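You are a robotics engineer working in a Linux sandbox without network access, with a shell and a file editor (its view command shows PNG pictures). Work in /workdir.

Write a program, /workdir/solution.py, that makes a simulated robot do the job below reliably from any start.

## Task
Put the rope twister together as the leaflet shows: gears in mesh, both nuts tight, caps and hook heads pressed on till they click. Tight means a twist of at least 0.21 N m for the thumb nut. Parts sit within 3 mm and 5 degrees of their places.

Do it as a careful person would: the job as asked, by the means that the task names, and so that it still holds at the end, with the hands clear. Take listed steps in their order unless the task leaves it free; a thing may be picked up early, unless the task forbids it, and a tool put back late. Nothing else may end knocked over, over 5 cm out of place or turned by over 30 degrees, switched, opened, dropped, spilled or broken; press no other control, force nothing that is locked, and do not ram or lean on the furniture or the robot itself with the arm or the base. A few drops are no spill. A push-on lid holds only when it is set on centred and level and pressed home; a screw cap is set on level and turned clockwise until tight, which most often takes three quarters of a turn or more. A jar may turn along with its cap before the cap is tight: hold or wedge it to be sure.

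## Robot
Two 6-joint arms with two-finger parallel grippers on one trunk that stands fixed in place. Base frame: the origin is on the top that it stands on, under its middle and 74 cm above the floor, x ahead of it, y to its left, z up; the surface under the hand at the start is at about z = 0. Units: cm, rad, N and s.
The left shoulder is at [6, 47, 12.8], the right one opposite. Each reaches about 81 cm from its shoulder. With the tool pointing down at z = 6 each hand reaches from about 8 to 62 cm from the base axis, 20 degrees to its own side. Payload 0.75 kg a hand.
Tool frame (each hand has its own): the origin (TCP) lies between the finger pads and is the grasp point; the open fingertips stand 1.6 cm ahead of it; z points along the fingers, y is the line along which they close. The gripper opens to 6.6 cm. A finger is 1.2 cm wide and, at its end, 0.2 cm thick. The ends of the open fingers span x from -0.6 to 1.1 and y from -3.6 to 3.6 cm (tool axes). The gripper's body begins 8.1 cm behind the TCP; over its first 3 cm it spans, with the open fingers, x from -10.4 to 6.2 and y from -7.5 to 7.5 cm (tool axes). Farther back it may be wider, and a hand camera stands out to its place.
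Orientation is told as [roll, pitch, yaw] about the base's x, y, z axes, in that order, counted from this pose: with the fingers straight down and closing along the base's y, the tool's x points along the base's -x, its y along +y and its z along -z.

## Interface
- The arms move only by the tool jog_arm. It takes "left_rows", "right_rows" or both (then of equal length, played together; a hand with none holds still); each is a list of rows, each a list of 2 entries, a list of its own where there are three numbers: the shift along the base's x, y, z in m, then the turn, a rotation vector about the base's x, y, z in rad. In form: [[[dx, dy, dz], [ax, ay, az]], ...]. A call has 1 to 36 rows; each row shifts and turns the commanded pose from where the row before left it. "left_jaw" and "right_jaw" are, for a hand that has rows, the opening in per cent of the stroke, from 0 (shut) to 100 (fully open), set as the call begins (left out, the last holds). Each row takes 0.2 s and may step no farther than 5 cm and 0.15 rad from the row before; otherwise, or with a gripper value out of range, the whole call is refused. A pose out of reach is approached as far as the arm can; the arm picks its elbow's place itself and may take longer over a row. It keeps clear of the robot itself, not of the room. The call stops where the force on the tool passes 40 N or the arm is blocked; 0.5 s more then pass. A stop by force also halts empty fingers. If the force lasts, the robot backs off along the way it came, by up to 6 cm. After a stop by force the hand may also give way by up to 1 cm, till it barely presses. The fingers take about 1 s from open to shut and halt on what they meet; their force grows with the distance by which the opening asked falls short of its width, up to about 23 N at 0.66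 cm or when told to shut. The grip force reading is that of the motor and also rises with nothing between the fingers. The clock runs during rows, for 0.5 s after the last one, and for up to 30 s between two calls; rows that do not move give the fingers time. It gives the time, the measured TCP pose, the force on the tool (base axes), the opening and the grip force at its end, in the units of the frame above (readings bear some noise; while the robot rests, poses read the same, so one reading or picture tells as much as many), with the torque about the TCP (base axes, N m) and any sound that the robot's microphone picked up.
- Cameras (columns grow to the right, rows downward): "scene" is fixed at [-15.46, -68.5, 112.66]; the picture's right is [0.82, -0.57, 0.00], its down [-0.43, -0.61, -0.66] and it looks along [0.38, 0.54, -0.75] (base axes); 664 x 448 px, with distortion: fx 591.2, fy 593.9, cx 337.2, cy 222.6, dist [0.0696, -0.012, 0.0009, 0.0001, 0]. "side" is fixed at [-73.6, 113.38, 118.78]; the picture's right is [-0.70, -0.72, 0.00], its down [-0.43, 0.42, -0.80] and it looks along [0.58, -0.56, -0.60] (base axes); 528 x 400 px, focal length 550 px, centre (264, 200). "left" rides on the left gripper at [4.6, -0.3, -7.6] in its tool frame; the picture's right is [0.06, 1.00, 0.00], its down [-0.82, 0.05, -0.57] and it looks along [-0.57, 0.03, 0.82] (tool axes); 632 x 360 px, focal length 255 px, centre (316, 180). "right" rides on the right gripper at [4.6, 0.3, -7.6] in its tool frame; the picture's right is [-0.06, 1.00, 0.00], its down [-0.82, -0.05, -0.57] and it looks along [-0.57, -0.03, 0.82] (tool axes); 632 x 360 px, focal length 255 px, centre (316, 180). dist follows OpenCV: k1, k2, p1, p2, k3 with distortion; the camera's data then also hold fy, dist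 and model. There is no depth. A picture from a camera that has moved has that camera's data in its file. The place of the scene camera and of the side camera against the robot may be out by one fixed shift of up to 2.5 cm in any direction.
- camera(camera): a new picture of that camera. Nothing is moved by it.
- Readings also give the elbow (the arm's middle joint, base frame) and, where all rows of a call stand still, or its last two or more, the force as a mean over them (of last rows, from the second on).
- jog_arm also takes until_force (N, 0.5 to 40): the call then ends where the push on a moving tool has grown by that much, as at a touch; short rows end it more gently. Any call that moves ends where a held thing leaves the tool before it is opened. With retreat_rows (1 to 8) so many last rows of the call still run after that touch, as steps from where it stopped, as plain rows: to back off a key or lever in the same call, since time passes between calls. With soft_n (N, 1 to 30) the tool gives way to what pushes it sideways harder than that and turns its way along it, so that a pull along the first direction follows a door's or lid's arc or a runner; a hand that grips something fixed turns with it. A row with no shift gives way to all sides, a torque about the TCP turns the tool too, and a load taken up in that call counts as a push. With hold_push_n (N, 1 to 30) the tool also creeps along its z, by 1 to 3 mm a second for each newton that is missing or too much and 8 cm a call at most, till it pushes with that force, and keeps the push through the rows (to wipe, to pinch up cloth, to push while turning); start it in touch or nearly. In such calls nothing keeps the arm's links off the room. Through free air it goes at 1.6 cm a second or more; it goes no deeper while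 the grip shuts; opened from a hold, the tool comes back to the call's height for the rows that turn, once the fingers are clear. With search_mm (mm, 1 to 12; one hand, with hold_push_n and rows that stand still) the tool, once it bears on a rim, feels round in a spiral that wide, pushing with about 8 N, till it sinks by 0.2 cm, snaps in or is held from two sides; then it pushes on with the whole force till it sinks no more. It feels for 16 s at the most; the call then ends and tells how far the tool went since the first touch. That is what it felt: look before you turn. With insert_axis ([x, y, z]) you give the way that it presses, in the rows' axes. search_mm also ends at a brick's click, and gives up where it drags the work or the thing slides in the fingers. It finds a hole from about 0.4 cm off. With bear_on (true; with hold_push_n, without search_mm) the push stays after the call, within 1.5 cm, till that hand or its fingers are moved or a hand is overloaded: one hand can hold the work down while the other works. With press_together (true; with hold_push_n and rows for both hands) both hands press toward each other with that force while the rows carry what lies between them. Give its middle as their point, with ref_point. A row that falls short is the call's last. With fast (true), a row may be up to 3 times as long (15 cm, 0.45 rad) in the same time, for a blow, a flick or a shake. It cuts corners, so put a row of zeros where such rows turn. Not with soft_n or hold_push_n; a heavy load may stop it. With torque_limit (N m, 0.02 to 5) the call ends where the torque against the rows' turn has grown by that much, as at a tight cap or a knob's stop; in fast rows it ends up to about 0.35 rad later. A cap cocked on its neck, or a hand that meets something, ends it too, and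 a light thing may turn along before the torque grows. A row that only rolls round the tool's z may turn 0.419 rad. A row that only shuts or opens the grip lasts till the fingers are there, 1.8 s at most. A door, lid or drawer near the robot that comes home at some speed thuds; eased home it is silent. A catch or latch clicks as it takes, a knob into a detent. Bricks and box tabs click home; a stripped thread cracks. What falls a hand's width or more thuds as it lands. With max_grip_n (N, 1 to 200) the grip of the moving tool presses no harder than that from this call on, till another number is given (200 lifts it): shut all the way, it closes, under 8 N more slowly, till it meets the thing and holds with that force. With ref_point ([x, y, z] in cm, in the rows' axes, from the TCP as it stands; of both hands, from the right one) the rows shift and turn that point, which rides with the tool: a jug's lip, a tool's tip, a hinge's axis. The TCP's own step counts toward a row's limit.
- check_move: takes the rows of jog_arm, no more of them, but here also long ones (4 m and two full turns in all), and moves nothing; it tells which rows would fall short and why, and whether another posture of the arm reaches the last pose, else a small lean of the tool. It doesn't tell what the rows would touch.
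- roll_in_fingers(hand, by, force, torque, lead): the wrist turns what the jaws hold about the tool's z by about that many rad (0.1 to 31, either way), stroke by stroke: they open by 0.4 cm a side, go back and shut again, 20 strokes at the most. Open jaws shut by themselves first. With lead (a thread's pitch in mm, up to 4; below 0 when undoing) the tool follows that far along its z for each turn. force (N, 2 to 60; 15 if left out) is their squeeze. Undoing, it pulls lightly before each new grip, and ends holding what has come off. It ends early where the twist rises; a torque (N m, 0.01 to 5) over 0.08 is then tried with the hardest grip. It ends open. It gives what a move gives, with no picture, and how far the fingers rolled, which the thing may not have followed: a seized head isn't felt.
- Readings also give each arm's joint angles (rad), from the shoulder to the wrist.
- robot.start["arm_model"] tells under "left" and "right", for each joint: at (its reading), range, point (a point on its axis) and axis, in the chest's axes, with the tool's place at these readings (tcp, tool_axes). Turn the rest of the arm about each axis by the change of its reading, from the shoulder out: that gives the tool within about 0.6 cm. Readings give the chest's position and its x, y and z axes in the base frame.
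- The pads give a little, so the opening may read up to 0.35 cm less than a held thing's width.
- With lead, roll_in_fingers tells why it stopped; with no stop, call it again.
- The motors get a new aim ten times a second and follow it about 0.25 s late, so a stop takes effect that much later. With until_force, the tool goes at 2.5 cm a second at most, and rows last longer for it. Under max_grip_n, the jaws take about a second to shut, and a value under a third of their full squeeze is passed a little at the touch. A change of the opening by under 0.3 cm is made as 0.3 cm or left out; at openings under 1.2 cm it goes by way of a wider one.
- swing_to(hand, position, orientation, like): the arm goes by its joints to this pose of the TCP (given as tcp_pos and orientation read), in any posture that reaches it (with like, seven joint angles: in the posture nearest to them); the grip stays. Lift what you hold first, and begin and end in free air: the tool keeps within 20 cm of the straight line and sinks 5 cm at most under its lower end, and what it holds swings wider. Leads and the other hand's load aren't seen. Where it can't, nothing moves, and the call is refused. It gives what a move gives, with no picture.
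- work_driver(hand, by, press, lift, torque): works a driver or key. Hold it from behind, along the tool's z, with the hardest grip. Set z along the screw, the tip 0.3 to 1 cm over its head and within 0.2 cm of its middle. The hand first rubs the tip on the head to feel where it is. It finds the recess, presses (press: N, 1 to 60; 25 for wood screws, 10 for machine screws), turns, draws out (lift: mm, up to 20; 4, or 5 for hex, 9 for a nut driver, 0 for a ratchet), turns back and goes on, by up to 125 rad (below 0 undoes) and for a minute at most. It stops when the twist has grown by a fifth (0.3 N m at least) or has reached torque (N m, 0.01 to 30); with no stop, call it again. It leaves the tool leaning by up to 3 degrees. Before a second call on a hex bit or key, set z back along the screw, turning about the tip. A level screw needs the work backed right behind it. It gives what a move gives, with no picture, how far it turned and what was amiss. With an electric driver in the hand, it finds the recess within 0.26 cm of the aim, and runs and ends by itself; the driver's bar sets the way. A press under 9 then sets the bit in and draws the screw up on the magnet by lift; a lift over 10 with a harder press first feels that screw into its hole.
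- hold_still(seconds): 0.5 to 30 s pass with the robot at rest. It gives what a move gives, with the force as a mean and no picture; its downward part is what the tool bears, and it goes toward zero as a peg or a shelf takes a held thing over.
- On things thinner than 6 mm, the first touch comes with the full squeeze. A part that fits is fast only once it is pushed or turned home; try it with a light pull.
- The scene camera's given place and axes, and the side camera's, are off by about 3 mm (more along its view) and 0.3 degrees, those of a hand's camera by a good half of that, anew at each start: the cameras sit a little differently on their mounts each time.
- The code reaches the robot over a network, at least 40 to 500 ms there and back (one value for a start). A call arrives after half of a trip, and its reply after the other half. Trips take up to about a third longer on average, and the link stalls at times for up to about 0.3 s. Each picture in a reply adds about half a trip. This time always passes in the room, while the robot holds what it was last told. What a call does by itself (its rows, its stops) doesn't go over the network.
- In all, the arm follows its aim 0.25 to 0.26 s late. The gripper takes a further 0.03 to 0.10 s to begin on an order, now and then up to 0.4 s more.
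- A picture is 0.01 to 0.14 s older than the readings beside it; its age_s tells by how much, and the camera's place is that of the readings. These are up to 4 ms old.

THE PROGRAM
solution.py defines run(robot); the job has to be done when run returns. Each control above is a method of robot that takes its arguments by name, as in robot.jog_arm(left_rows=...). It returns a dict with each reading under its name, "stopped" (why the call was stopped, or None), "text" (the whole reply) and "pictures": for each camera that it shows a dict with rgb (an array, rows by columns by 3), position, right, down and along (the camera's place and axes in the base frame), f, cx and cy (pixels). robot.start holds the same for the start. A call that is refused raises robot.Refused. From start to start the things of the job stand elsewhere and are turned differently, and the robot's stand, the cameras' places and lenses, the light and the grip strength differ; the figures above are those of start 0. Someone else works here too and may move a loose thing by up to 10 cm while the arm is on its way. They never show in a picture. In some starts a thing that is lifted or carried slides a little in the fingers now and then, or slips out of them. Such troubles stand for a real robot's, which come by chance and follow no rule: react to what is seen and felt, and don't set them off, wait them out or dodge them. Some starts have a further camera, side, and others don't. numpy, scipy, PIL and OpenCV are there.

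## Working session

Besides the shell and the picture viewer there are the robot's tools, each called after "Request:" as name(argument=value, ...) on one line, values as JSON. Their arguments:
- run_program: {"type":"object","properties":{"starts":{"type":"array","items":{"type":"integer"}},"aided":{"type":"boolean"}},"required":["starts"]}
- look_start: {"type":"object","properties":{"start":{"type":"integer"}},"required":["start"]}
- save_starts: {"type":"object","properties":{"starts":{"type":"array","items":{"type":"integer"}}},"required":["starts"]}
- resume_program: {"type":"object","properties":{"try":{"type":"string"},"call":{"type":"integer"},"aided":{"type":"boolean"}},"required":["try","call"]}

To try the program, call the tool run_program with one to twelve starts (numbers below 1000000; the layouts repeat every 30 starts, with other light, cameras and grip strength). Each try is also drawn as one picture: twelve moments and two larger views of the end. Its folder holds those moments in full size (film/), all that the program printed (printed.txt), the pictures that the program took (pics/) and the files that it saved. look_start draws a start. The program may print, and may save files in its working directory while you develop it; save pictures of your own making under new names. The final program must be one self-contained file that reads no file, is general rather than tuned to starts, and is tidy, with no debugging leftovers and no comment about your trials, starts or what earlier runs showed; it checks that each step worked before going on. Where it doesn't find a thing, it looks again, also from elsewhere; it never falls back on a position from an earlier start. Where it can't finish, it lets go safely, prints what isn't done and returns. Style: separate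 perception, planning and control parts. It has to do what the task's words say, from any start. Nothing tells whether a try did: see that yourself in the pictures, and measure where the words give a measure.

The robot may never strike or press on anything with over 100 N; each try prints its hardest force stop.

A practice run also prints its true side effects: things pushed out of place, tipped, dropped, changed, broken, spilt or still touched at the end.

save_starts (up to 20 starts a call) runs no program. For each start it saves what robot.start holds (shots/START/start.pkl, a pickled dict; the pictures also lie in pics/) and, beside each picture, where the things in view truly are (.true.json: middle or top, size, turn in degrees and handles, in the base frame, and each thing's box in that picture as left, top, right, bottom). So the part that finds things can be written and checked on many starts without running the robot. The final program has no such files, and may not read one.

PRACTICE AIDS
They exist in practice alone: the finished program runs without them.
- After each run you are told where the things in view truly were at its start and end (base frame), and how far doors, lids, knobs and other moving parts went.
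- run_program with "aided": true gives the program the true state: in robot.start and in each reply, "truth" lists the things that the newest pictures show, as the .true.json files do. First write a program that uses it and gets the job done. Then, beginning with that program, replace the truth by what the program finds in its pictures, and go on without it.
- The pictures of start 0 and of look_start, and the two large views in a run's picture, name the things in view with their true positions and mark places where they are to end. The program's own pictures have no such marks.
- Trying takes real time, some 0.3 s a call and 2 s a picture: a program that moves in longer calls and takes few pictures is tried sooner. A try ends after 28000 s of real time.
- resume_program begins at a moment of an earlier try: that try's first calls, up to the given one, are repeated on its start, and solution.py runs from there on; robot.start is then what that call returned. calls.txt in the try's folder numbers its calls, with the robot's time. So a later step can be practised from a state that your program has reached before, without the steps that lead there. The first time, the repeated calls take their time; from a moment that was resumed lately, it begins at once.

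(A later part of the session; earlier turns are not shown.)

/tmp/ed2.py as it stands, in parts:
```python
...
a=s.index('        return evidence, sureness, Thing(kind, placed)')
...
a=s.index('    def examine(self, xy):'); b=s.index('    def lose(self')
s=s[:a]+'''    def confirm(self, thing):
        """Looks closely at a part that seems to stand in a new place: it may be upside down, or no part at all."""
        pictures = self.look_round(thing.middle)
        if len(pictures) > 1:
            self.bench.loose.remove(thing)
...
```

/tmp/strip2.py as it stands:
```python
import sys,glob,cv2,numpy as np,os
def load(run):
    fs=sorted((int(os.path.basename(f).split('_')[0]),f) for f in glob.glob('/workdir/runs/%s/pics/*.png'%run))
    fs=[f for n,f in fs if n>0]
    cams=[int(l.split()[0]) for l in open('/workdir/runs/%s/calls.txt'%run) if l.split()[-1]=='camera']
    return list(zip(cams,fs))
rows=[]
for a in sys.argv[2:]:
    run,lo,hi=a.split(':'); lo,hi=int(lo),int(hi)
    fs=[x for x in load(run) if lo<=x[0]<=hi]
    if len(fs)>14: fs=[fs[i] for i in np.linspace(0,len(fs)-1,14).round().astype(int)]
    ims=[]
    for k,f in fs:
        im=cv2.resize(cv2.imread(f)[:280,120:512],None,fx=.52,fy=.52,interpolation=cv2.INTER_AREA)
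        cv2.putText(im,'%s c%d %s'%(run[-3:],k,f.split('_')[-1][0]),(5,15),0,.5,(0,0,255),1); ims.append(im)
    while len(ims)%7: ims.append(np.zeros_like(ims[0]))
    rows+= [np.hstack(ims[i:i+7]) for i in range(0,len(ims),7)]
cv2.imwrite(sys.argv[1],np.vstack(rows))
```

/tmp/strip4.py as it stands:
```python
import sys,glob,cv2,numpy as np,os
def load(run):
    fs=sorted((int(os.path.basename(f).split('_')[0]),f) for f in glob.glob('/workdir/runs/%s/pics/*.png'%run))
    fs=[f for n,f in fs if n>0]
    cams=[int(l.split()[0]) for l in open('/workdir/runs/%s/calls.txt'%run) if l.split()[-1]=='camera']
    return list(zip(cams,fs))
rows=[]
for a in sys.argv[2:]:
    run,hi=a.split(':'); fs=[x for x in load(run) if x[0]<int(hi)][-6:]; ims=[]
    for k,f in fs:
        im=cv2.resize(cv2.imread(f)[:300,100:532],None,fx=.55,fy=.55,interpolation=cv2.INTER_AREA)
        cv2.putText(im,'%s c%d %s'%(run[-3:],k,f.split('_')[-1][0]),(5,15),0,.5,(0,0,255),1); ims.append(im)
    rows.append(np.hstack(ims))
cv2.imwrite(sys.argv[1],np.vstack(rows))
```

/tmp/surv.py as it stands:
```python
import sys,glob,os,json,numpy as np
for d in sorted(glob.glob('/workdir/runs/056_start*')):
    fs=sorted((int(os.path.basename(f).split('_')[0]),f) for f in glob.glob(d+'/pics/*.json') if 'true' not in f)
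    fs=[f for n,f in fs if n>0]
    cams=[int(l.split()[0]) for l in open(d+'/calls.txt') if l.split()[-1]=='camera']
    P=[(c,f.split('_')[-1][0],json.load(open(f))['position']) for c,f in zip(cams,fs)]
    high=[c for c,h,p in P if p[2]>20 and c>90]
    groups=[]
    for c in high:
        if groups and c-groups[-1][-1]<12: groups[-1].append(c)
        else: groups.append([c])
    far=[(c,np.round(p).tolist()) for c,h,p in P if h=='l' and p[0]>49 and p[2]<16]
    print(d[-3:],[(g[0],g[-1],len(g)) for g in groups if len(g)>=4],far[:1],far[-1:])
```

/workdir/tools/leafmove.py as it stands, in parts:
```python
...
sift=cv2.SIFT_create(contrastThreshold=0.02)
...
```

View /workdir/runs/057_start251/film.png

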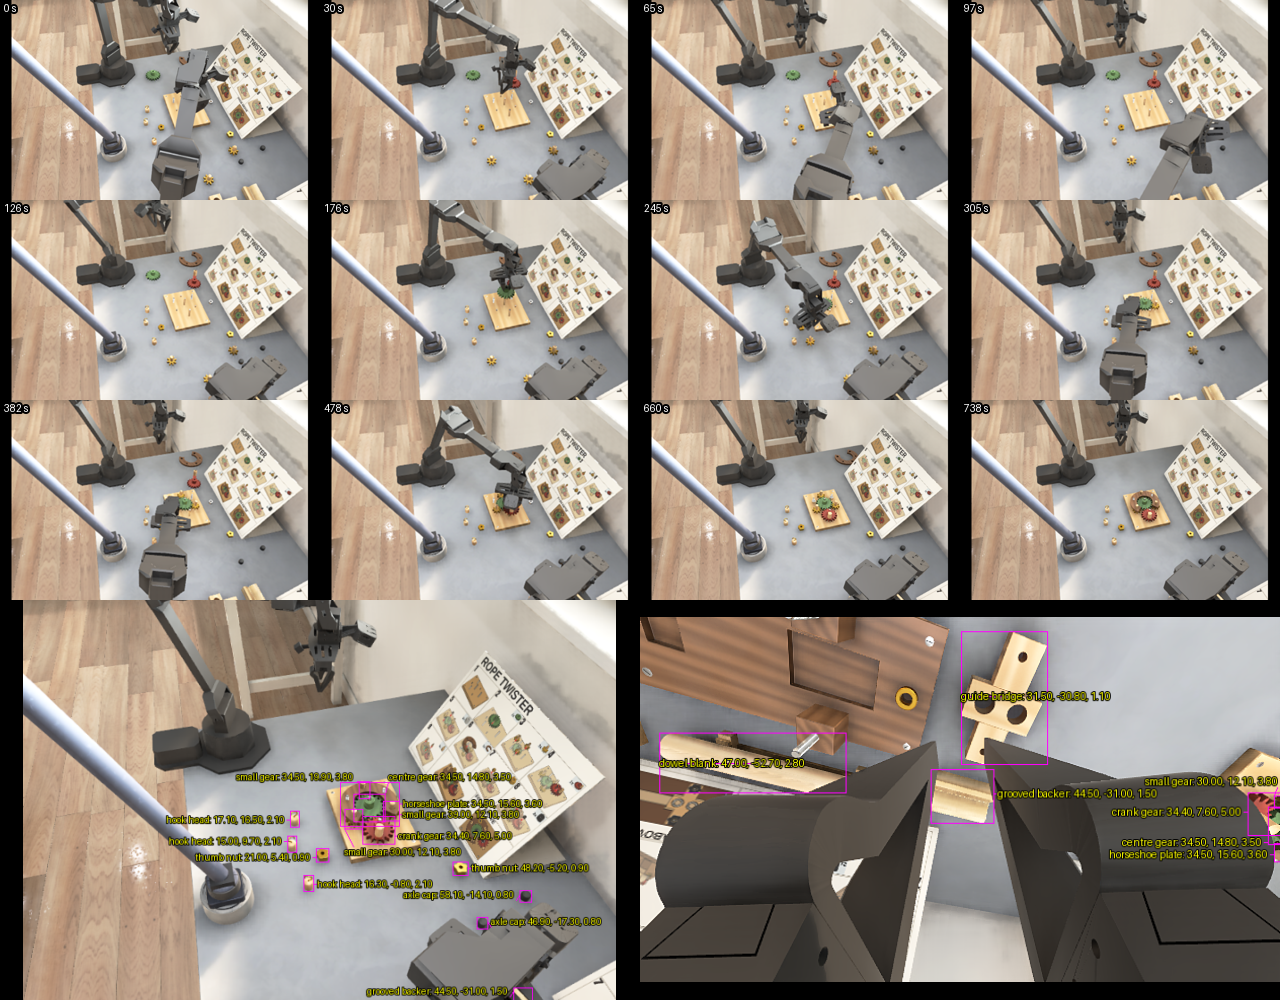

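Request:
run_program(starts=[369,370,372,373,374,375,376,377,378,379,416,431])

```text
start 369: the program ran to its end; ended at 1357 s after 767 calls; force stops 0; side effects: none; picture: runs/058_start369/film.png
truly, at the start (base frame, cm): centre gear middle [14.6, 24.8, 1.7], turned 32.0 degrees; crank gear middle [40.0, -9.6, 3.2], turned -142.0 degrees; horseshoe plate middle [22.5, 43.2, 0.5], turned 98.0 degrees; small gear middle [37.5, -20.7, 2.0], turned 108.0 degrees; small gear middle [28.7, -4.0, 2.0], turned 69.0 degrees; small gear middle [30.5, -19.2, 2.0], turned 3.0 degrees; plate spacer middle [25.9, 33.6, 0.7], turned 105.0 degrees; plate spacer middle [47.1, 13.0, 0.7], turned -71.0 degrees; hook head middle [35.0, 32.9, 2.1], turned 174.0 degrees; hook head middle [43.2, 42.8, 2.1], turned -118.0 degrees; hook head middle [48.2, -10.7, 2.1], turned 11.0 degrees; thumb nut middle [16.1, 13.3, 0.9], turned 52.0 degrees; axle cap middle [46.5, 1.6, 0.8], turned 137.0 degrees; thumb nut middle [24.0, 16.3, 0.9], turned 154.0 degrees; axle cap middle [22.9, 2.8, 0.8], turned 72.0 degrees; dowel blank middle [47.0, -52.7, 2.8], turned -90.0 degrees
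truly, at the end (base frame, cm): centre gear middle [34.5, 14.8, 3.5], turned 67.0 degrees; crank gear middle [34.5, 7.6, 5.0], turned -97.0 degrees; horseshoe plate middle [34.5, 15.7, 3.6], turned -90.0 degrees; small gear middle [30.0, 12.1, 3.8], turned 147.0 degrees; small gear middle [39.0, 12.1, 3.8], turned -143.0 degrees; small gear middle [34.5, 19.9, 3.8], turned 73.0 degrees; plate spacer middle [39.0, 17.4, 2.4], turned -14.0 degrees; plate spacer middle [30.0, 17.4, 2.4], turned 49.0 degrees; hook head middle [39.0, 12.1, 6.6], turned 136.0 degrees; hook head middle [34.5, 20.0, 6.6], turned -123.0 degrees; hook head middle [29.9, 12.1, 6.6], turned 58.0 degrees; thumb nut middle [39.0, 17.3, 5.0], turned -144.0 degrees; axle cap middle [34.5, 7.9, 6.1], turned 60.0 degrees; thumb nut middle [30.0, 17.3, 5.0], turned -129.0 degrees; axle cap middle [34.5, 14.7, 6.1], turned 87.0 degrees; guide bridge middle [31.5, -30.8, 1.1], turned -90.0 degrees

start 370: the program ran to its end; ended at 1919 s after 926 calls; force stops 0; side effects: none; picture: runs/058_start370/film.png
truly, at the start (base frame, cm): centre gear middle [37.3, 32.8, 1.7], turned 131.0 degrees; crank gear middle [13.8, -11.7, 3.2], turned -30.0 degrees; horseshoe plate middle [37.0, 47.3, 0.5], turned -1.0 degrees; small gear middle [9.9, 17.5, 2.0], turned 112.0 degrees; small gear middle [24.1, -5.6, 2.0], turned -55.0 degrees; small gear middle [15.1, 8.9, 2.0], turned -107.0 degrees; plate spacer middle [13.3, 26.6, 0.7], turned -108.0 degrees; plate spacer middle [18.9, 43.7, 0.7], turned -125.0 degrees; hook head middle [17.3, 15.5, 2.1], turned 120.0 degrees; hook head middle [36.1, -0.6, 2.1], turned -174.0 degrees; hook head middle [24.9, -14.0, 2.1], turned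 140.0 degrees; thumb nut middle [44.9, -15.3, 0.9], turned -42.0 degrees; axle cap middle [32.2, -14.0, 0.8], turned -133.0 degrees; thumb nut middle [37.2, -6.2, 0.9], turned -27.0 degrees; axle cap middle [38.7, 4.9, 0.8], turned -120.0 degrees; dowel blank middle [42.0, -47.7, 2.8], turned -90.0 degrees
truly, at the end (base frame, cm): centre gear middle [29.5, 19.7, 3.5], turned 60.0 degrees; crank gear middle [29.3, 12.6, 5.0], turned -112.0 degrees; horseshoe plate middle [29.5, 20.6, 3.6], turned -90.0 degrees; small gear middle [29.5, 24.9, 3.8], turned 131.0 degrees; small gear middle [25.0, 17.1, 3.8], turned 167.0 degrees; small gear middle [34.0, 17.1, 3.8], turned -80.0 degrees; plate spacer middle [34.0, 22.3, 2.4], turned 176.0 degrees; plate spacer middle [24.9, 22.4, 2.4], turned -139.0 degrees; hook head middle [34.0, 17.1, 6.6], turned -170.0 degrees; hook head middle [29.5, 24.9, 6.6], turned 123.0 degrees; hook head middle [24.9, 17.1, 6.6], turned 67.0 degrees; thumb nut middle [25.0, 22.3, 5.0], turned 121.0 degrees; axle cap middle [29.5, 13.0, 6.1], turned -148.0 degrees; thumb nut middle [34.0, 22.3, 5.0], turned 75.0 degrees; axle cap middle [29.5, 19.8, 6.1], turned -105.0 degrees; guide bridge middle [26.5, -25.8, 1.1], turned -90.0 degrees

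start 372: the program ran to its end; ended at 1347 s after 757 calls; force stops 0; side effects: none; picture: runs/058_start372/film.png
truly, at the start (base frame, cm): centre gear middle [20.3, 8.9, 1.7], turned -37.0 degrees; crank gear middle [25.1, -5.1, 3.2], turned 173.0 degrees; horseshoe plate middle [37.3, 39.2, 0.5], turned -126.0 degrees; small gear middle [51.6, -21.1, 2.0], turned 135.0 degrees; small gear middle [43.8, -4.8, 2.0], turned -154.0 degrees; small gear middle [46.8, 25.7, 2.0], turned -123.0 degrees; plate spacer middle [20.0, 21.9, 0.7], turned -61.0 degrees; plate spacer middle [36.8, 26.4, 0.7], turned 143.0 degrees; hook head middle [12.7, 28.7, 2.1], turned 107.0 degrees; hook head middle [46.0, 14.6, 2.1], turned -101.0 degrees; hook head middle [15.7, 20.2, 2.1], turned -113.0 degrees; thumb nut middle [29.1, -13.3, 0.9], turned -172.0 degrees; axle cap middle [47.7, 2.2, 0.8], turned -104.0 degrees; thumb nut middle [16.2, -7.6, 0.9], turned -42.0 degrees; axle cap middle [40.8, -22.3, 0.8], turned -166.0 degrees; guide bridge middle [31.5, -30.8, 1.1], turned -90.0 degrees
truly, at the end (base frame, cm): centre gear middle [34.5, 14.7, 3.5], turned -43.0 degrees; crank gear middle [34.7, 7.6, 5.0], turned -64.0 degrees; horseshoe plate middle [34.4, 15.7, 3.6], turned -90.0 degrees; small gear middle [30.0, 12.1, 3.8], turned -144.0 degrees; small gear middle [34.5, 19.9, 3.8], turned -86.0 degrees; small gear middle [39.0, 12.2, 3.8], turned -106.0 degrees; plate spacer middle [30.0, 17.3, 2.4], turned -76.0 degrees; plate spacer middle [39.0, 17.3, 2.4], turned -113.0 degrees; hook head middle [34.4, 20.0, 6.6], turned -101.0 degrees; hook head middle [30.0, 12.1, 6.6], turned -67.0 degrees; hook head middle [39.0, 12.2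, 6.6], turned -171.0 degrees; thumb nut middle [30.0, 17.4, 5.0], turned -9.0 degrees; axle cap middle [34.5, 7.9, 6.1], turned -29.0 degrees; thumb nut middle [39.0, 17.4, 5.0], turned 106.0 degrees; axle cap middle [34.5, 14.7, 6.1], turned 120.0 degrees; guide bridge middle [31.5, -30.8, 1.1], turned -90.0 degrees

start 373: the program ran to its end; ended at 1450 s after 744 calls; force stops 0; side effects: none; picture: runs/058_start373/film.png
truly, at the start (base frame, cm): centre gear middle [19.5, 27.6, 1.7], turned 6.0 degrees; crank gear middle [24.0, -6.0, 3.2], turned -6.0 degrees; horseshoe plate middle [41.7, 33.8, 0.5], turned -88.0 degrees; small gear middle [36.7, -17.2, 2.0], turned 44.0 degrees; small gear middle [44.9, -0.2, 2.0], turned 18.0 degrees; small gear middle [35.8, -4.9, 2.0], turned -139.0 degrees; plate spacer middle [45.5, 5.3, 0.7], turned 98.0 degrees; plate spacer middle [21.1, 15.6, 0.7], turned 167.0 degrees; hook head middle [26.6, 43.0, 2.1], turned -57.0 degrees; hook head middle [9.3, 32.4, 2.1], turned -151.0 degrees; hook head middle [30.0, 31.2, 2.1], turned 92.0 degrees; thumb nut middle [20.4, -14.5, 0.9], turned 1.0 degrees; axle cap middle [15.8, 1.6, 0.8], turned 82.0 degrees; thumb nut middle [44.4, -15.8, 0.9], turned 38.0 degrees; axle cap middle [14.3, 20.8, 0.8], turned 5.0 degrees; dowel blank middle [47.0, -52.7, 2.8], turned -90.0 degrees
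truly, at the end (base frame, cm): centre gear middle [34.5, 14.7, 3.5], turned -28.0 degrees; crank gear middle [34.4, 7.6, 5.0], turned -101.0 degrees; horseshoe plate middle [34.4, 15.7, 3.6], turned -90.0 degrees; small gear middle [34.5, 19.9, 3.8], turned 116.0 degrees; small gear middle [30.0, 12.1, 3.8], turned 44.0 degrees; small gear middle [39.0, 12.2, 3.8], turned -97.0 degrees; plate spacer middle [29.9, 17.4, 2.4], turned -97.0 degrees; plate spacer middle [39.0, 17.4, 2.4], turned 76.0 degrees; hook head middle [30.0, 12.1, 6.6], turned -158.0 degrees; hook head middle [34.5, 19.9, 6.6], turned -104.0 degrees; hook head middle [39.0, 12.2, 6.6], turned 44.0 degrees; thumb nut middle [39.0, 17.3, 5.0], turned 166.0 degrees; axle cap middle [34.5, 14.7, 6.1], turned 67.0 degrees; thumb nut middle [30.0, 17.3, 5.0], turned -117.0 degrees; axle cap middle [34.5, 8.0, 6.1], turned -26.0 degrees; guide bridge middle [31.5, -30.8, 1.1], turned -90.0 degrees

start 374: the program ran to its end; ended at 1991 s after 911 calls; force stops 0; side effects: none; picture: runs/058_start374/film.png
truly, at the start (base frame, cm): centre gear middle [20.6, 36.2, 1.7], turned 116.0 degrees; crank gear middle [10.8, -2.9, 3.2], turned 67.0 degrees; horseshoe plate middle [42.8, 46.3, 0.5], turned -78.0 degrees; small gear middle [16.6, 20.0, 2.0], turned 38.0 degrees; small gear middle [41.7, -8.4, 2.0], turned 49.0 degrees; small gear middle [27.9, -14.5, 2.0], turned 49.0 degrees; plate spacer middle [29.2, 33.1, 0.7], turned -29.0 degrees; plate spacer middle [18.2, 44.9, 0.7], turned 116.0 degrees; hook head middle [39.9, -1.8, 2.1], turned 29.0 degrees; hook head middle [32.9, 2.4, 2.1], turned 13.0 degrees; hook head middle [37.8, 3.0, 2.1], turned 106.0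 degrees; thumb nut middle [51.3, -14.0, 0.9], turned 129.0 degrees; axle cap middle [45.7, 4.5, 0.8], turned -177.0 degrees; thumb nut middle [33.3, -5.1, 0.9], turned 31.0 degrees; axle cap middle [24.5, -0.7, 0.8], turned 143.0 degrees; dowel blank middle [47.0, -47.7, 2.8], turned -90.0 degrees
truly, at the end (base frame, cm): centre gear middle [34.5, 19.7, 3.5], turned 152.0 degrees; crank gear middle [34.6, 12.6, 5.0], turned -79.0 degrees; horseshoe plate middle [34.5, 20.7, 3.6], turned -90.0 degrees; small gear middle [39.0, 17.1, 3.8], turned 37.0 degrees; small gear middle [30.0, 17.2, 3.8], turned 89.0 degrees; small gear middle [34.5, 25.0, 3.8], turned 115.0 degrees; plate spacer middle [39.0, 22.3, 2.4], turned -149.0 degrees; plate spacer middle [30.0, 22.4, 2.4], turned 114.0 degrees; hook head middle [30.0, 17.2, 6.6], turned 32.0 degrees; hook head middle [34.5, 24.9, 6.6], turned 74.0 degrees; hook head middle [39.0, 17.1, 6.6], turned 134.0 degrees; thumb nut middle [30.0, 22.4, 5.0], turned -97.0 degrees; axle cap middle [34.5, 13.0, 6.1], turned -86.0 degrees; thumb nut middle [39.0, 22.4, 5.0], turned -155.0 degrees; axle cap middle [34.5, 19.7, 6.1], turned -144.0 degrees; guide bridge middle [31.5, -25.8, 1.1], turned -90.0 degrees

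start 375: the program ran to its end; ended at 1610 s after 795 calls; force stops 0; side effects: none; picture: runs/058_start375/film.png
truly, at the start (base frame, cm): centre gear middle [34.3, 27.9, 1.7], turned -5.0 degrees; crank gear middle [11.1, 9.6, 3.2], turned 123.0 degrees; horseshoe plate middle [43.5, 42.8, 0.5], turned -26.0 degrees; small gear middle [44.5, 6.2, 2.0], turned 89.0 degrees; small gear middle [41.7, -21.2, 2.0], turned 159.0 degrees; small gear middle [26.1, -4.7, 2.0], turned 58.0 degrees; plate spacer middle [24.5, 27.7, 0.7], turned -45.0 degrees; plate spacer middle [23.3, 32.7, 0.7], turned -170.0 degrees; hook head middle [44.5, 0.6, 2.1], turned 116.0 degrees; hook head middle [19.1, 6.4, 2.1], turned -9.0 degrees; hook head middle [56.3, -20.4, 2.1], turned -143.0 degrees; thumb nut middle [19.0, -9.0, 0.9], turned -44.0 degrees; axle cap middle [44.7, 15.0, 0.8], turned 81.0 degrees; thumb nut middle [30.1, -14.1, 0.9], turned -28.0 degrees; axle cap middle [39.3, -11.6, 0.8], turned -152.0 degrees; dowel blank middle [47.0, -52.7, 2.8], turned -90.0 degrees
truly, at the end (base frame, cm): centre gear middle [34.5, 14.8, 3.5], turned -23.0 degrees; crank gear middle [34.5, 7.6, 5.0], turned -90.0 degrees; horseshoe plate middle [34.5, 15.6, 3.6], turned -90.0 degrees; small gear middle [34.5, 19.9, 3.8], turned -131.0 degrees; small gear middle [30.0, 12.1, 3.8], turned -138.0 degrees; small gear middle [39.0, 12.1, 3.8], turned -120.0 degrees; plate spacer middle [30.0, 17.4, 2.4], turned 149.0 degrees; plate spacer middle [39.0, 17.4, 2.4], turned 85.0 degrees; hook head middle [34.5, 19.9, 6.6], turned 136.0 degrees; hook head middle [39.1, 12.1, 6.6], turned -23.0 degrees; hook head middle [30.1, 12.1, 6.6], turned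 -23.0 degrees; thumb nut middle [39.0, 17.3, 5.0], turned 94.0 degrees; axle cap middle [34.5, 14.8, 6.1], turned 170.0 degrees; thumb nut middle [30.0, 17.3, 5.0], turned 117.0 degrees; axle cap middle [34.5, 8.0, 6.1], turned -137.0 degrees; guide bridge middle [31.5, -30.8, 1.1], turned -90.0 degrees

start 376: the program ran to its end; ended at 1431 s after 781 calls; force stops 0; side effects: none; picture: runs/058_start376/film.png
truly, at the start (base frame, cm): centre gear middle [15.0, 29.5, 1.7], turned -161.0 degrees; crank gear middle [26.4, -0.4, 3.2], turned -64.0 degrees; horseshoe plate middle [38.6, 39.7, 0.5], turned 136.0 degrees; small gear middle [19.9, 10.0, 2.0], turned -51.0 degrees; small gear middle [63.1, -7.2, 2.0], turned 56.0 degrees; small gear middle [35.8, -3.9, 2.0], turned -102.0 degrees; plate spacer middle [23.0, 33.7, 0.7], turned 101.0 degrees; plate spacer middle [25.9, 46.0, 0.7], turned -2.0 degrees; hook head middle [38.5, 1.8, 2.1], turned -166.0 degrees; hook head middle [46.5, 25.1, 2.1], turned -44.0 degrees; hook head middle [43.0, -9.8, 2.1], turned -139.0 degrees; thumb nut middle [19.3, 18.5, 0.9], turned 156.0 degrees; axle cap middle [47.0, 2.2, 0.8], turned -165.0 degrees; thumb nut middle [28.9, -11.0, 0.9], turned 179.0 degrees; axle cap middle [45.0, -2.5, 0.8], turned -137.0 degrees; dowel blank middle [47.0, -47.7, 2.8], turned -90.0 degrees
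truly, at the end (base frame, cm): centre gear middle [34.5, 19.8, 3.5], turned 171.0 degrees; crank gear middle [34.5, 12.6, 5.0], turned -80.0 degrees; horseshoe plate middle [34.4, 20.7, 3.6], turned -90.0 degrees; small gear middle [39.0, 17.1, 3.8], turned -7.0 degrees; small gear middle [30.0, 17.2, 3.8], turned 142.0 degrees; small gear middle [34.5, 25.0, 3.8], turned -73.0 degrees; plate spacer middle [30.1, 22.3, 2.4], turned -32.0 degrees; hook head middle [34.5, 25.0, 6.6], turned 10.0 degrees; hook head middle [39.0, 17.1, 6.6], turned 34.0 degrees; hook head middle [29.9, 17.3, 6.6], turned 171.0 degrees; thumb nut middle [39.0, 22.3, 5.0], turned -38.0 degrees; axle cap middle [34.5, 12.9, 6.1], turned 165.0 degrees; thumb nut middle [30.0, 22.3, 5.0], turned -13.0 degrees; axle cap middle [34.5, 19.7, 6.1], turned 127.0 degrees; guide bridge middle [31.5, -25.8, 1.1], turned -90.0 degrees; grooved backer middle [44.5, -26.0, 1.5], turned -90.0 degrees

start 377: the program ran to its end; ended at 1652 s after 836 calls; force stops 0; side effects: none; picture: runs/058_start377/film.png
truly, at the start (base frame, cm): centre gear middle [12.2, 14.9, 1.7], turned -2.0 degrees; crank gear middle [21.2, -8.0, 3.2], turned 46.0 degrees; horseshoe plate middle [41.5, 45.6, 0.5], turned -97.0 degrees; small gear middle [19.2, 6.5, 2.0], turned 81.0 degrees; small gear middle [46.8, -18.9, 2.0], turned -48.0 degrees; small gear middle [41.2, -3.6, 2.0], turned -63.0 degrees; plate spacer middle [21.7, 37.5, 0.7], turned -48.0 degrees; plate spacer middle [22.4, 22.1, 0.7], turned 101.0 degrees; hook head middle [14.7, 37.3, 2.1], turned -29.0 degrees; hook head middle [46.6, 6.8, 2.1], turned -166.0 degrees; hook head middle [35.1, -11.8, 2.1], turned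 -71.0 degrees; thumb nut middle [13.0, 4.0, 0.9], turned -65.0 degrees; axle cap middle [9.9, -8.3, 0.8], turned -63.0 degrees; thumb nut middle [34.1, -22.7, 0.9], turned -139.0 degrees; axle cap middle [47.5, 12.8, 0.8], turned -126.0 degrees; dowel blank middle [47.0, -52.7, 2.8], turned -90.0 degrees
truly, at the end (base frame, cm): centre gear middle [34.5, 14.7, 3.5], turned 74.0 degrees; crank gear middle [34.5, 7.6, 5.0], turned -84.0 degrees; horseshoe plate middle [34.4, 15.7, 3.6], turned -90.0 degrees; small gear middle [39.0, 12.1, 3.8], turned 118.0 degrees; small gear middle [30.0, 12.1, 3.8], turned 128.0 degrees; small gear middle [34.5, 19.9, 3.8], turned 15.0 degrees; plate spacer middle [30.0, 17.4, 2.4], turned 131.0 degrees; hook head middle [30.0, 12.1, 6.6], turned -34.0 degrees; hook head middle [39.0, 12.1, 6.6], turned 45.0 degrees; hook head middle [34.5, 19.9, 6.6], turned -67.0 degrees; thumb nut middle [39.0, 17.3, 5.0], turned -171.0 degrees; axle cap middle [34.5, 7.9, 6.1], turned -119.0 degrees; thumb nut middle [30.0, 17.3, 5.0], turned 20.0 degrees; axle cap middle [34.5, 14.8, 6.1], turned 58.0 degrees; guide bridge middle [31.5, -30.8, 1.1], turned -90.0 degrees; grooved backer middle [44.5, -31.0, 1.5], turned -90.0 degrees

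start 378: the program ran to its end; ended at 2106 s after 981 calls; force stops 0; side effects: none; picture: runs/058_start378/film.png
truly, at the start (base frame, cm): centre gear middle [16.1, 19.6, 1.7], turned 100.0 degrees; crank gear middle [29.6, -7.1, 3.2], turned 78.0 degrees; horseshoe plate middle [43.5, 33.7, 0.5], turned -90.0 degrees; small gear middle [32.4, 28.7, 2.0], turned -22.0 degrees; small gear middle [33.5, -20.1, 2.0], turned 134.0 degrees; small gear middle [46.2, -2.1, 2.0], turned 140.0 degrees; plate spacer middle [28.3, 35.1, 0.7], turned -89.0 degrees; plate spacer middle [29.8, 46.5, 0.7], turned 51.0 degrees; hook head middle [21.6, 31.7, 2.1], turned -132.0 degrees; hook head middle [14.0, 7.2, 2.1], turned -58.0 degrees; hook head middle [38.5, -6.4, 2.1], turned 178.0 degrees; thumb nut middle [20.5, -9.1, 0.9], turned -77.0 degrees; axle cap middle [46.6, 22.6, 0.8], turned -140.0 degrees; thumb nut middle [40.1, -21.7, 0.9], turned -41.0 degrees; axle cap middle [22.9, 10.1, 0.8], turned 162.0 degrees; dowel blank middle [47.0, -52.7, 2.8], turned -90.0 degrees
truly, at the end (base frame, cm): centre gear middle [34.5, 14.8, 3.5], turned 111.0 degrees; crank gear middle [34.5, 7.6, 5.0], turned -80.0 degrees; horseshoe plate middle [34.4, 15.7, 3.6], turned -90.0 degrees; small gear middle [39.0, 12.1, 3.8], turned -10.0 degrees; small gear middle [34.5, 19.9, 3.8], turned -162.0 degrees; small gear middle [30.0, 12.2, 3.8], turned -170.0 degrees; plate spacer middle [29.9, 17.3, 2.4], turned -90.0 degrees; plate spacer middle [39.0, 17.3, 2.4], turned -100.0 degrees; hook head middle [38.9, 12.2, 6.6], turned -134.0 degrees; hook head middle [34.5, 19.9, 6.6], turned -45.0 degrees; hook head middle [30.0, 12.2, 6.6],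 turned -44.0 degrees; thumb nut middle [39.0, 17.4, 5.0], turned 62.0 degrees; axle cap middle [34.5, 14.7, 6.1], turned -140.0 degrees; thumb nut middle [30.0, 17.4, 5.0], turned 56.0 degrees; axle cap middle [34.5, 7.9, 6.1], turned 104.0 degrees; guide bridge middle [31.5, -30.8, 1.1], turned -90.0 degrees

start 379: the program ran to its end; ended at 1424 s after 750 calls; force stops 0; side effects: none; picture: runs/058_start379/film.png
truly, at the start (base frame, cm): centre gear middle [16.3, 26.3, 1.7], turned 130.0 degrees; crank gear middle [19.9, 3.8, 3.2], turned 158.0 degrees; horseshoe plate middle [40.9, 35.4, 0.5], turned -90.0 degrees; small gear middle [46.5, -19.9, 2.0], turned 176.0 degrees; small gear middle [22.9, -5.5, 2.0], turned 100.0 degrees; small gear middle [29.0, -21.2, 2.0], turned -154.0 degrees; plate spacer middle [29.1, 37.5, 0.7], turned 15.0 degrees; plate spacer middle [29.6, 26.5, 0.7], turned 17.0 degrees; hook head middle [36.2, 46.5, 2.1], turned -126.0 degrees; hook head middle [22.1, 42.6, 2.1], turned 122.0 degrees; hook head middle [18.5, 15.8, 2.1], turned 84.0 degrees; thumb nut middle [43.4, -9.1, 0.9], turned -146.0 degrees; axle cap middle [29.8, -7.1, 0.8], turned -179.0 degrees; thumb nut middle [12.4, -9.8, 0.9], turned -142.0 degrees; axle cap middle [34.8, -2.7, 0.8], turned 58.0 degrees; dowel blank middle [47.0, -52.7, 2.8], turned -90.0 degrees
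truly, at the end (base frame, cm): centre gear middle [34.5, 14.7, 3.5], turned 179.0 degrees; crank gear middle [34.4, 7.6, 5.0], turned -112.0 degrees; horseshoe plate middle [34.4, 15.7, 3.6], turned -90.0 degrees; small gear middle [30.0, 12.2, 3.8], turned -102.0 degrees; small gear middle [39.0, 12.2, 3.8], turned -70.0 degrees; small gear middle [34.5, 20.0, 3.8], turned -88.0 degrees; plate spacer middle [38.9, 17.4, 2.4], turned 75.0 degrees; plate spacer middle [29.9, 17.4, 2.4], turned -133.0 degrees; hook head middle [34.5, 20.0, 6.6], turned 57.0 degrees; hook head middle [39.0, 12.2, 6.6], turned 22.0 degrees; hook head middle [29.9, 12.2, 6.6], turned 101.0 degrees; thumb nut middle [30.0, 17.3, 5.0], turned 23.0 degrees; axle cap middle [34.5, 7.9, 6.1], turned 166.0 degrees; thumb nut middle [39.0, 17.3, 5.0], turned 38.0 degrees; axle cap middle [34.5, 14.7, 6.1], turned -62.0 degrees; guide bridge middle [31.5, -30.8, 1.1], turned -90.0 degrees

start 416: the program ran to its end; ended at 1406 s after 822 calls; force stops 0; side effects: none; picture: runs/058_start416/film.png
truly, at the start (base frame, cm): centre gear middle [10.7, 22.3, 1.7], turned -116.0 degrees; crank gear middle [22.6, -7.0, 3.2], turned 96.0 degrees; horseshoe plate middle [47.4, 44.6, 0.5], turned -91.0 degrees; small gear middle [24.7, 12.5, 2.0], turned -158.0 degrees; small gear middle [48.1, -12.9, 2.0], turned -144.0 degrees; small gear middle [17.0, 6.8, 2.0], turned 5.0 degrees; plate spacer middle [16.5, 36.8, 0.7], turned -33.0 degrees; plate spacer middle [35.8, 28.0, 0.7], turned -123.0 degrees; hook head middle [26.0, 31.9, 2.1], turned 15.0 degrees; hook head middle [45.6, 5.4, 2.1], turned -51.0 degrees; hook head middle [33.9, 38.8, 2.1], turned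 -158.0 degrees; thumb nut middle [30.5, -20.0, 0.9], turned 169.0 degrees; axle cap middle [39.1, -4.7, 0.8], turned 156.0 degrees; thumb nut middle [38.3, -14.5, 0.9], turned -26.0 degrees; axle cap middle [34.1, 1.2, 0.8], turned -3.0 degrees; dowel blank middle [47.0, -52.7, 2.8], turned -90.0 degrees
truly, at the end (base frame, cm): centre gear middle [34.5, 14.7, 3.5], turned -138.0 degrees; crank gear middle [34.7, 7.6, 5.0], turned -66.0 degrees; horseshoe plate middle [34.5, 15.7, 3.6], turned -90.0 degrees; small gear middle [34.5, 20.0, 3.8], turned 171.0 degrees; small gear middle [30.0, 12.2, 3.8], turned -109.0 degrees; small gear middle [39.0, 12.2, 3.8], turned 61.0 degrees; plate spacer middle [30.0, 17.4, 2.4], turned -20.0 degrees; plate spacer middle [39.0, 17.3, 2.4], turned 118.0 degrees; hook head middle [34.4, 20.0, 6.6], turned 100.0 degrees; hook head middle [30.0, 12.2, 6.6], turned 55.0 degrees; hook head middle [39.0, 12.2, 6.6], turned -44.0 degrees; thumb nut middle [39.0, 17.3, 5.0], turned -75.0 degrees; axle cap middle [34.5, 14.7, 6.1], turned 112.0 degrees; thumb nut middle [30.0, 17.3, 5.0], turned 89.0 degrees; axle cap middle [34.5, 7.9, 6.1], turned -20.0 degrees; guide bridge middle [31.5, -30.8, 1.1], turned -90.0 degrees

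start 431: the program ran to its end; ended at 1516 s after 832 calls; force stops 0; side effects: none; picture: runs/058_start431/film.png
truly, at the start (base frame, cm): centre gear middle [25.3, 39.6, 1.7], turned -53.0 degrees; crank gear middle [44.4, 28.5, 3.2], turned 67.0 degrees; horseshoe plate middle [49.6, 46.7, 0.5], turned 107.0 degrees; small gear middle [32.1, -20.9, 2.0], turned 96.0 degrees; small gear middle [21.0, -10.4, 2.0], turned -178.0 degrees; small gear middle [46.2, -12.4, 2.0], turned -111.0 degrees; plate spacer middle [8.4, 34.7, 0.7], turned 69.0 degrees; plate spacer middle [47.6, 13.9, 0.7], turned 173.0 degrees; hook head middle [17.1, 16.5, 2.1], turned -1.0 degrees; hook head middle [15.0, 9.7, 2.1], turned -168.0 degrees; hook head middle [16.3, -0.8, 2.1], turned -24.0 degrees; thumb nut middle [21.0, 5.4, 0.9], turned -56.0 degrees; axle cap middle [46.9, -17.3, 0.8], turned -87.0 degrees; thumb nut middle [48.2, -5.2, 0.9], turned 151.0 degrees; axle cap middle [58.1, -14.1, 0.8], turned -113.0 degrees; rope twister leaflet middle [61.7, 12.8, 13.3], turned -90.0 degrees
truly, at the end (base frame, cm): centre gear middle [34.5, 14.8, 3.5], turned -119.0 degrees; crank gear middle [34.4, 7.6, 5.0], turned -112.0 degrees; horseshoe plate middle [34.5, 15.7, 3.6], turned -90.0 degrees; small gear middle [34.5, 19.9, 3.8], turned 127.0 degrees; small gear middle [39.0, 12.1, 3.8], turned -165.0 degrees; small gear middle [30.0, 12.1, 3.8], turned -106.0 degrees; plate spacer middle [30.0, 17.3, 2.4], turned -80.0 degrees; hook head middle [30.0, 12.1, 6.6], turned -13.0 degrees; hook head middle [39.0, 12.2, 6.6], turned -171.0 degrees; hook head middle [34.5, 19.9, 6.6], turned 146.0 degrees; thumb nut middle [39.0, 17.4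, 5.0], turned 95.0 degrees; axle cap middle [34.5, 14.7, 6.1], turned -86.0 degrees; thumb nut middle [30.0, 17.4, 5.0], turned -82.0 degrees; axle cap middle [34.5, 8.0, 6.1], turned -175.0 degrees; guide bridge middle [31.5, -30.8, 1.1], turned -90.0 degrees; grooved backer middle [44.5, -31.0, 1.5], turned -90.0 degrees
```

```bash
cd /workdir; cmp solution.py candidate_058.py.txt && cp solution.py fallback_058.py.txt && echo "solution = tested file"
python3 tools/leafmove.py 058; for d in runs/058_start*; do echo -n "$(wc -c < $d/printed.txt) "; cmp $d/solution.py solution.py; done; echo
python3 - <<'E'
import numpy as np,cv2,glob
R={369:((34.5,14.8,67),(34.5,7.6,-97),[(30,12.1,147),(39,12.1,-143),(34.5,19.9,73)]),
370:((29.5,19.7,60),(29.3,12.6,-112),[(29.5,24.9,131),(25,17.1,167),(34,17.1,-80)]),
372:((34.5,14.7,-43),(34.7,7.6,-64),[(30,12.1,-144),(34.5,19.9,-86),(39,12.2,-106)]),
373:((34.5,14.7,-28),(34.4,7.6,-101),[(34.5,19.9,116),(30,12.1,44),(39,12.2,-97)]),
374:((34.5,19.7,152),(34.6,12.6,-79),[(39,17.1,37),(30,17.2,89),(34.5,25,115)]),
375:((34.5,14.8,-23),(34.5,7.6,-90),[(34.5,19.9,-131),(30,12.1,-138),(39,12.1,-120)]),
376:((34.5,19.8,171),(34.5,12.6,-80),[(39,17.1,-7),(30,17.2,142),(34.5,25,-73)]),
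377:((34.5,14.7,74),(34.5,7.6,-84),[(39,12.1,118),(30,12.1,128),(34.5,19.9,15)]),
378:((34.5,14.8,111),(34.5,7.6,-80),[(39,12.1,-10),(34.5,19.9,-162),(30,12.2,-170)]),
379:((34.5,14.7,179),(34.4,7.6,-112),[(30,12.2,-102),(39,12.2,-70),(34.5,20,-88)]),
416:((34.5,14.7,-138),(34.7,7.6,-66),[(34.5,20,171),(30,12.2,-109),(39,12.2,61)]),
431:((34.5,14.8,-119),(34.4,7.6,-112),[(34.5,19.9,127),(39,12.1,-165),(30,12.1,-106)])}
for s,(c,k,sm) in R.items():
    out=[]
    for (x,y,t),n in [(k,16)]+[(g,8) for g in sm]:
        p=np.degrees(np.arctan2(y-c[1],x-c[0])); p=round((p+90)/60)*60-90
        out.append(round((18*(p-c[2])+n*(p+180-t))%360))
    print(s,out,end='; ')
print()
ims=[]
for d in sorted(glob.glob('/workdir/runs/058_start*')):
    im=cv2.imread(sorted(glob.glob(d+'/film/*.png'))[-1]); im=cv2.resize(im,(440,297),interpolation=cv2.INTER_AREA)
    cv2.putText(im,d[-3:],(5,18),0,.6,(0,0,255),2); ims.append(im)
cv2.imwrite('/tmp/a.png',np.vstack([np.hstack(ims[i:i+4]) for i in range(0,12,4)]))
fs=sorted(glob.glob('/workdir/runs/057_start251/film/*.png')); sift=cv2.SIFT_create(contrastThreshold=0.02)
A,B=[sift.detectAndCompute(cv2.imread(f,0),None) for f in (fs[4],fs[-1])]
M=[m for m,n in cv2.BFMatcher().knnMatch(A[1],B[1],k=2) if m.distance<.7*n.distance and A[0][m.queryIdx].pt[0]>470 and 80<A[0][m.queryIdx].pt[1]<270]
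print('niche test leaflet px',len(M),np.median([np.hypot(*np.subtract(A[0][m.queryIdx].pt,B[0][m.trainIdx].pt)) for m in M]).round(2))
E
sed -i 's/056_start/058_start/' /tmp/surv.py; python3 /tmp/surv.py | cut -c1-60
```

```text
solution = tested file
058_start369  leaflet 0.0cm(200)  next 0.0cm(32)  things 0.2cm(12)
058_start370  leaflet 0.0cm(223)  next -  things 0.0cm(23)
058_start372  leaflet 0.0cm(210)  next 0.0cm(90)  things -
058_start373  leaflet 0.0cm(242)  next 0.0cm(37)  things 0.1cm(13)
058_start374  leaflet 0.0cm(276)  next -  things -
058_start375  leaflet 0.0cm(191)  next 0.0cm(116)  things 0.0cm(18)
058_start376  leaflet 0.0cm(211)  next -  things -
058_start377  leaflet 0.0cm(298)  next -  things -
058_start378  leaflet 0.0cm(268)  next -  things -
058_start379  leaflet 0.1cm(87)  next 0.0cm(80)  things 0.0cm(7)
058_start416  leaflet 0.0cm(281)  next 0.0cm(32)  things 0.7cm(4)
058_start431  leaflet 0.0cm(188)  next -  things -
0 0 0 0 0 0 0 0 0 0 0 0 
369 [166, 198, 238, 190]; 370 [172, 212, 164, 220]; 372 [178, 186, 202, 122]; 373 [140, 116, 212, 140]; 374 [148, 148, 212, 124]; 375 [234, 202, 138, 234]; 376 [182, 158, 166, 206]; 377 [192, 184, 224, 168]; 378 [182, 182, 198, 142]; 379 [190, 174, 158, 182]; 416 [120, 216, 176, 136]; 431 [154, 226, 162, 170]; 
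niche test leaflet px 136 0.25
369 [] [(308, [50.0, 15.0, 11.0])] [(315, [50.0, 15.0, 14.0]
370 [(182, 266, 31), (364, 426, 27)] [] []
372 [] [(621, [51.0, 23.0, 11.0])] [(725, [50.0, 17.0, 14.0]
373 [] [(291, [50.0, 5.0, 16.0])] [(300, [50.0, 5.0, 14.0])]
374 [(531, 591, 25)] [(743, [50.0, 5.0, 16.0])] [(755, [50.0
375 [] [(139, [49.0, 6.0, 10.0])] [(563, [49.0, 15.0, 16.0])
376 [] [(648, [51.0, 25.0, 14.0])] [(655, [50.0, 26.0, 14.0]
377 [(189, 251, 26)] [(638, [52.0, 13.0, 16.0])] [(701, [51.
378 [(92, 154, 27), (558, 622, 27), (643, 694, 22)] [] []
379 [] [] []
416 [] [] []
431 [] [(298, [51.0, 17.0, 11.0])] [(305, [51.0, 17.0, 14.0]
```

View /tmp/a.png

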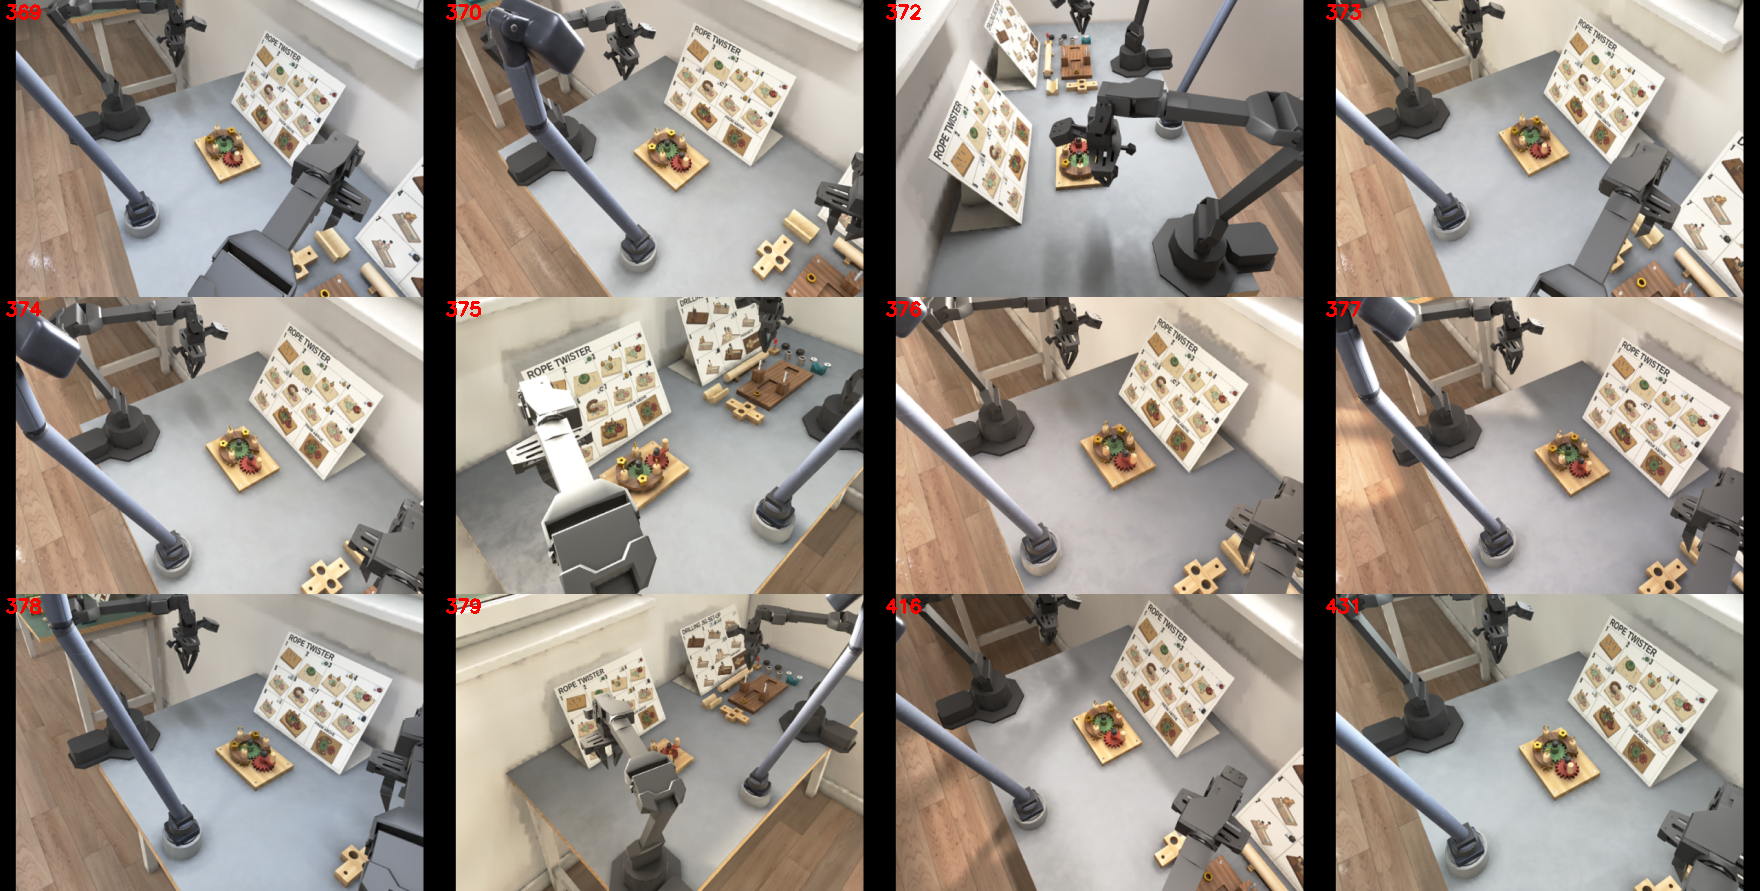

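```bash
cd /workdir && python3 /tmp/strip4.py /tmp/a.png 058_start370:182 058_start370:364 058_start374:531 058_start377:189 058_start378:92 058_start378:558 058_start378:643; python3 /tmp/strip2.py /tmp/b.png 058_start370:182:285 058_start378:558:643 058_start378:643:720
```

```text
(no output)
```

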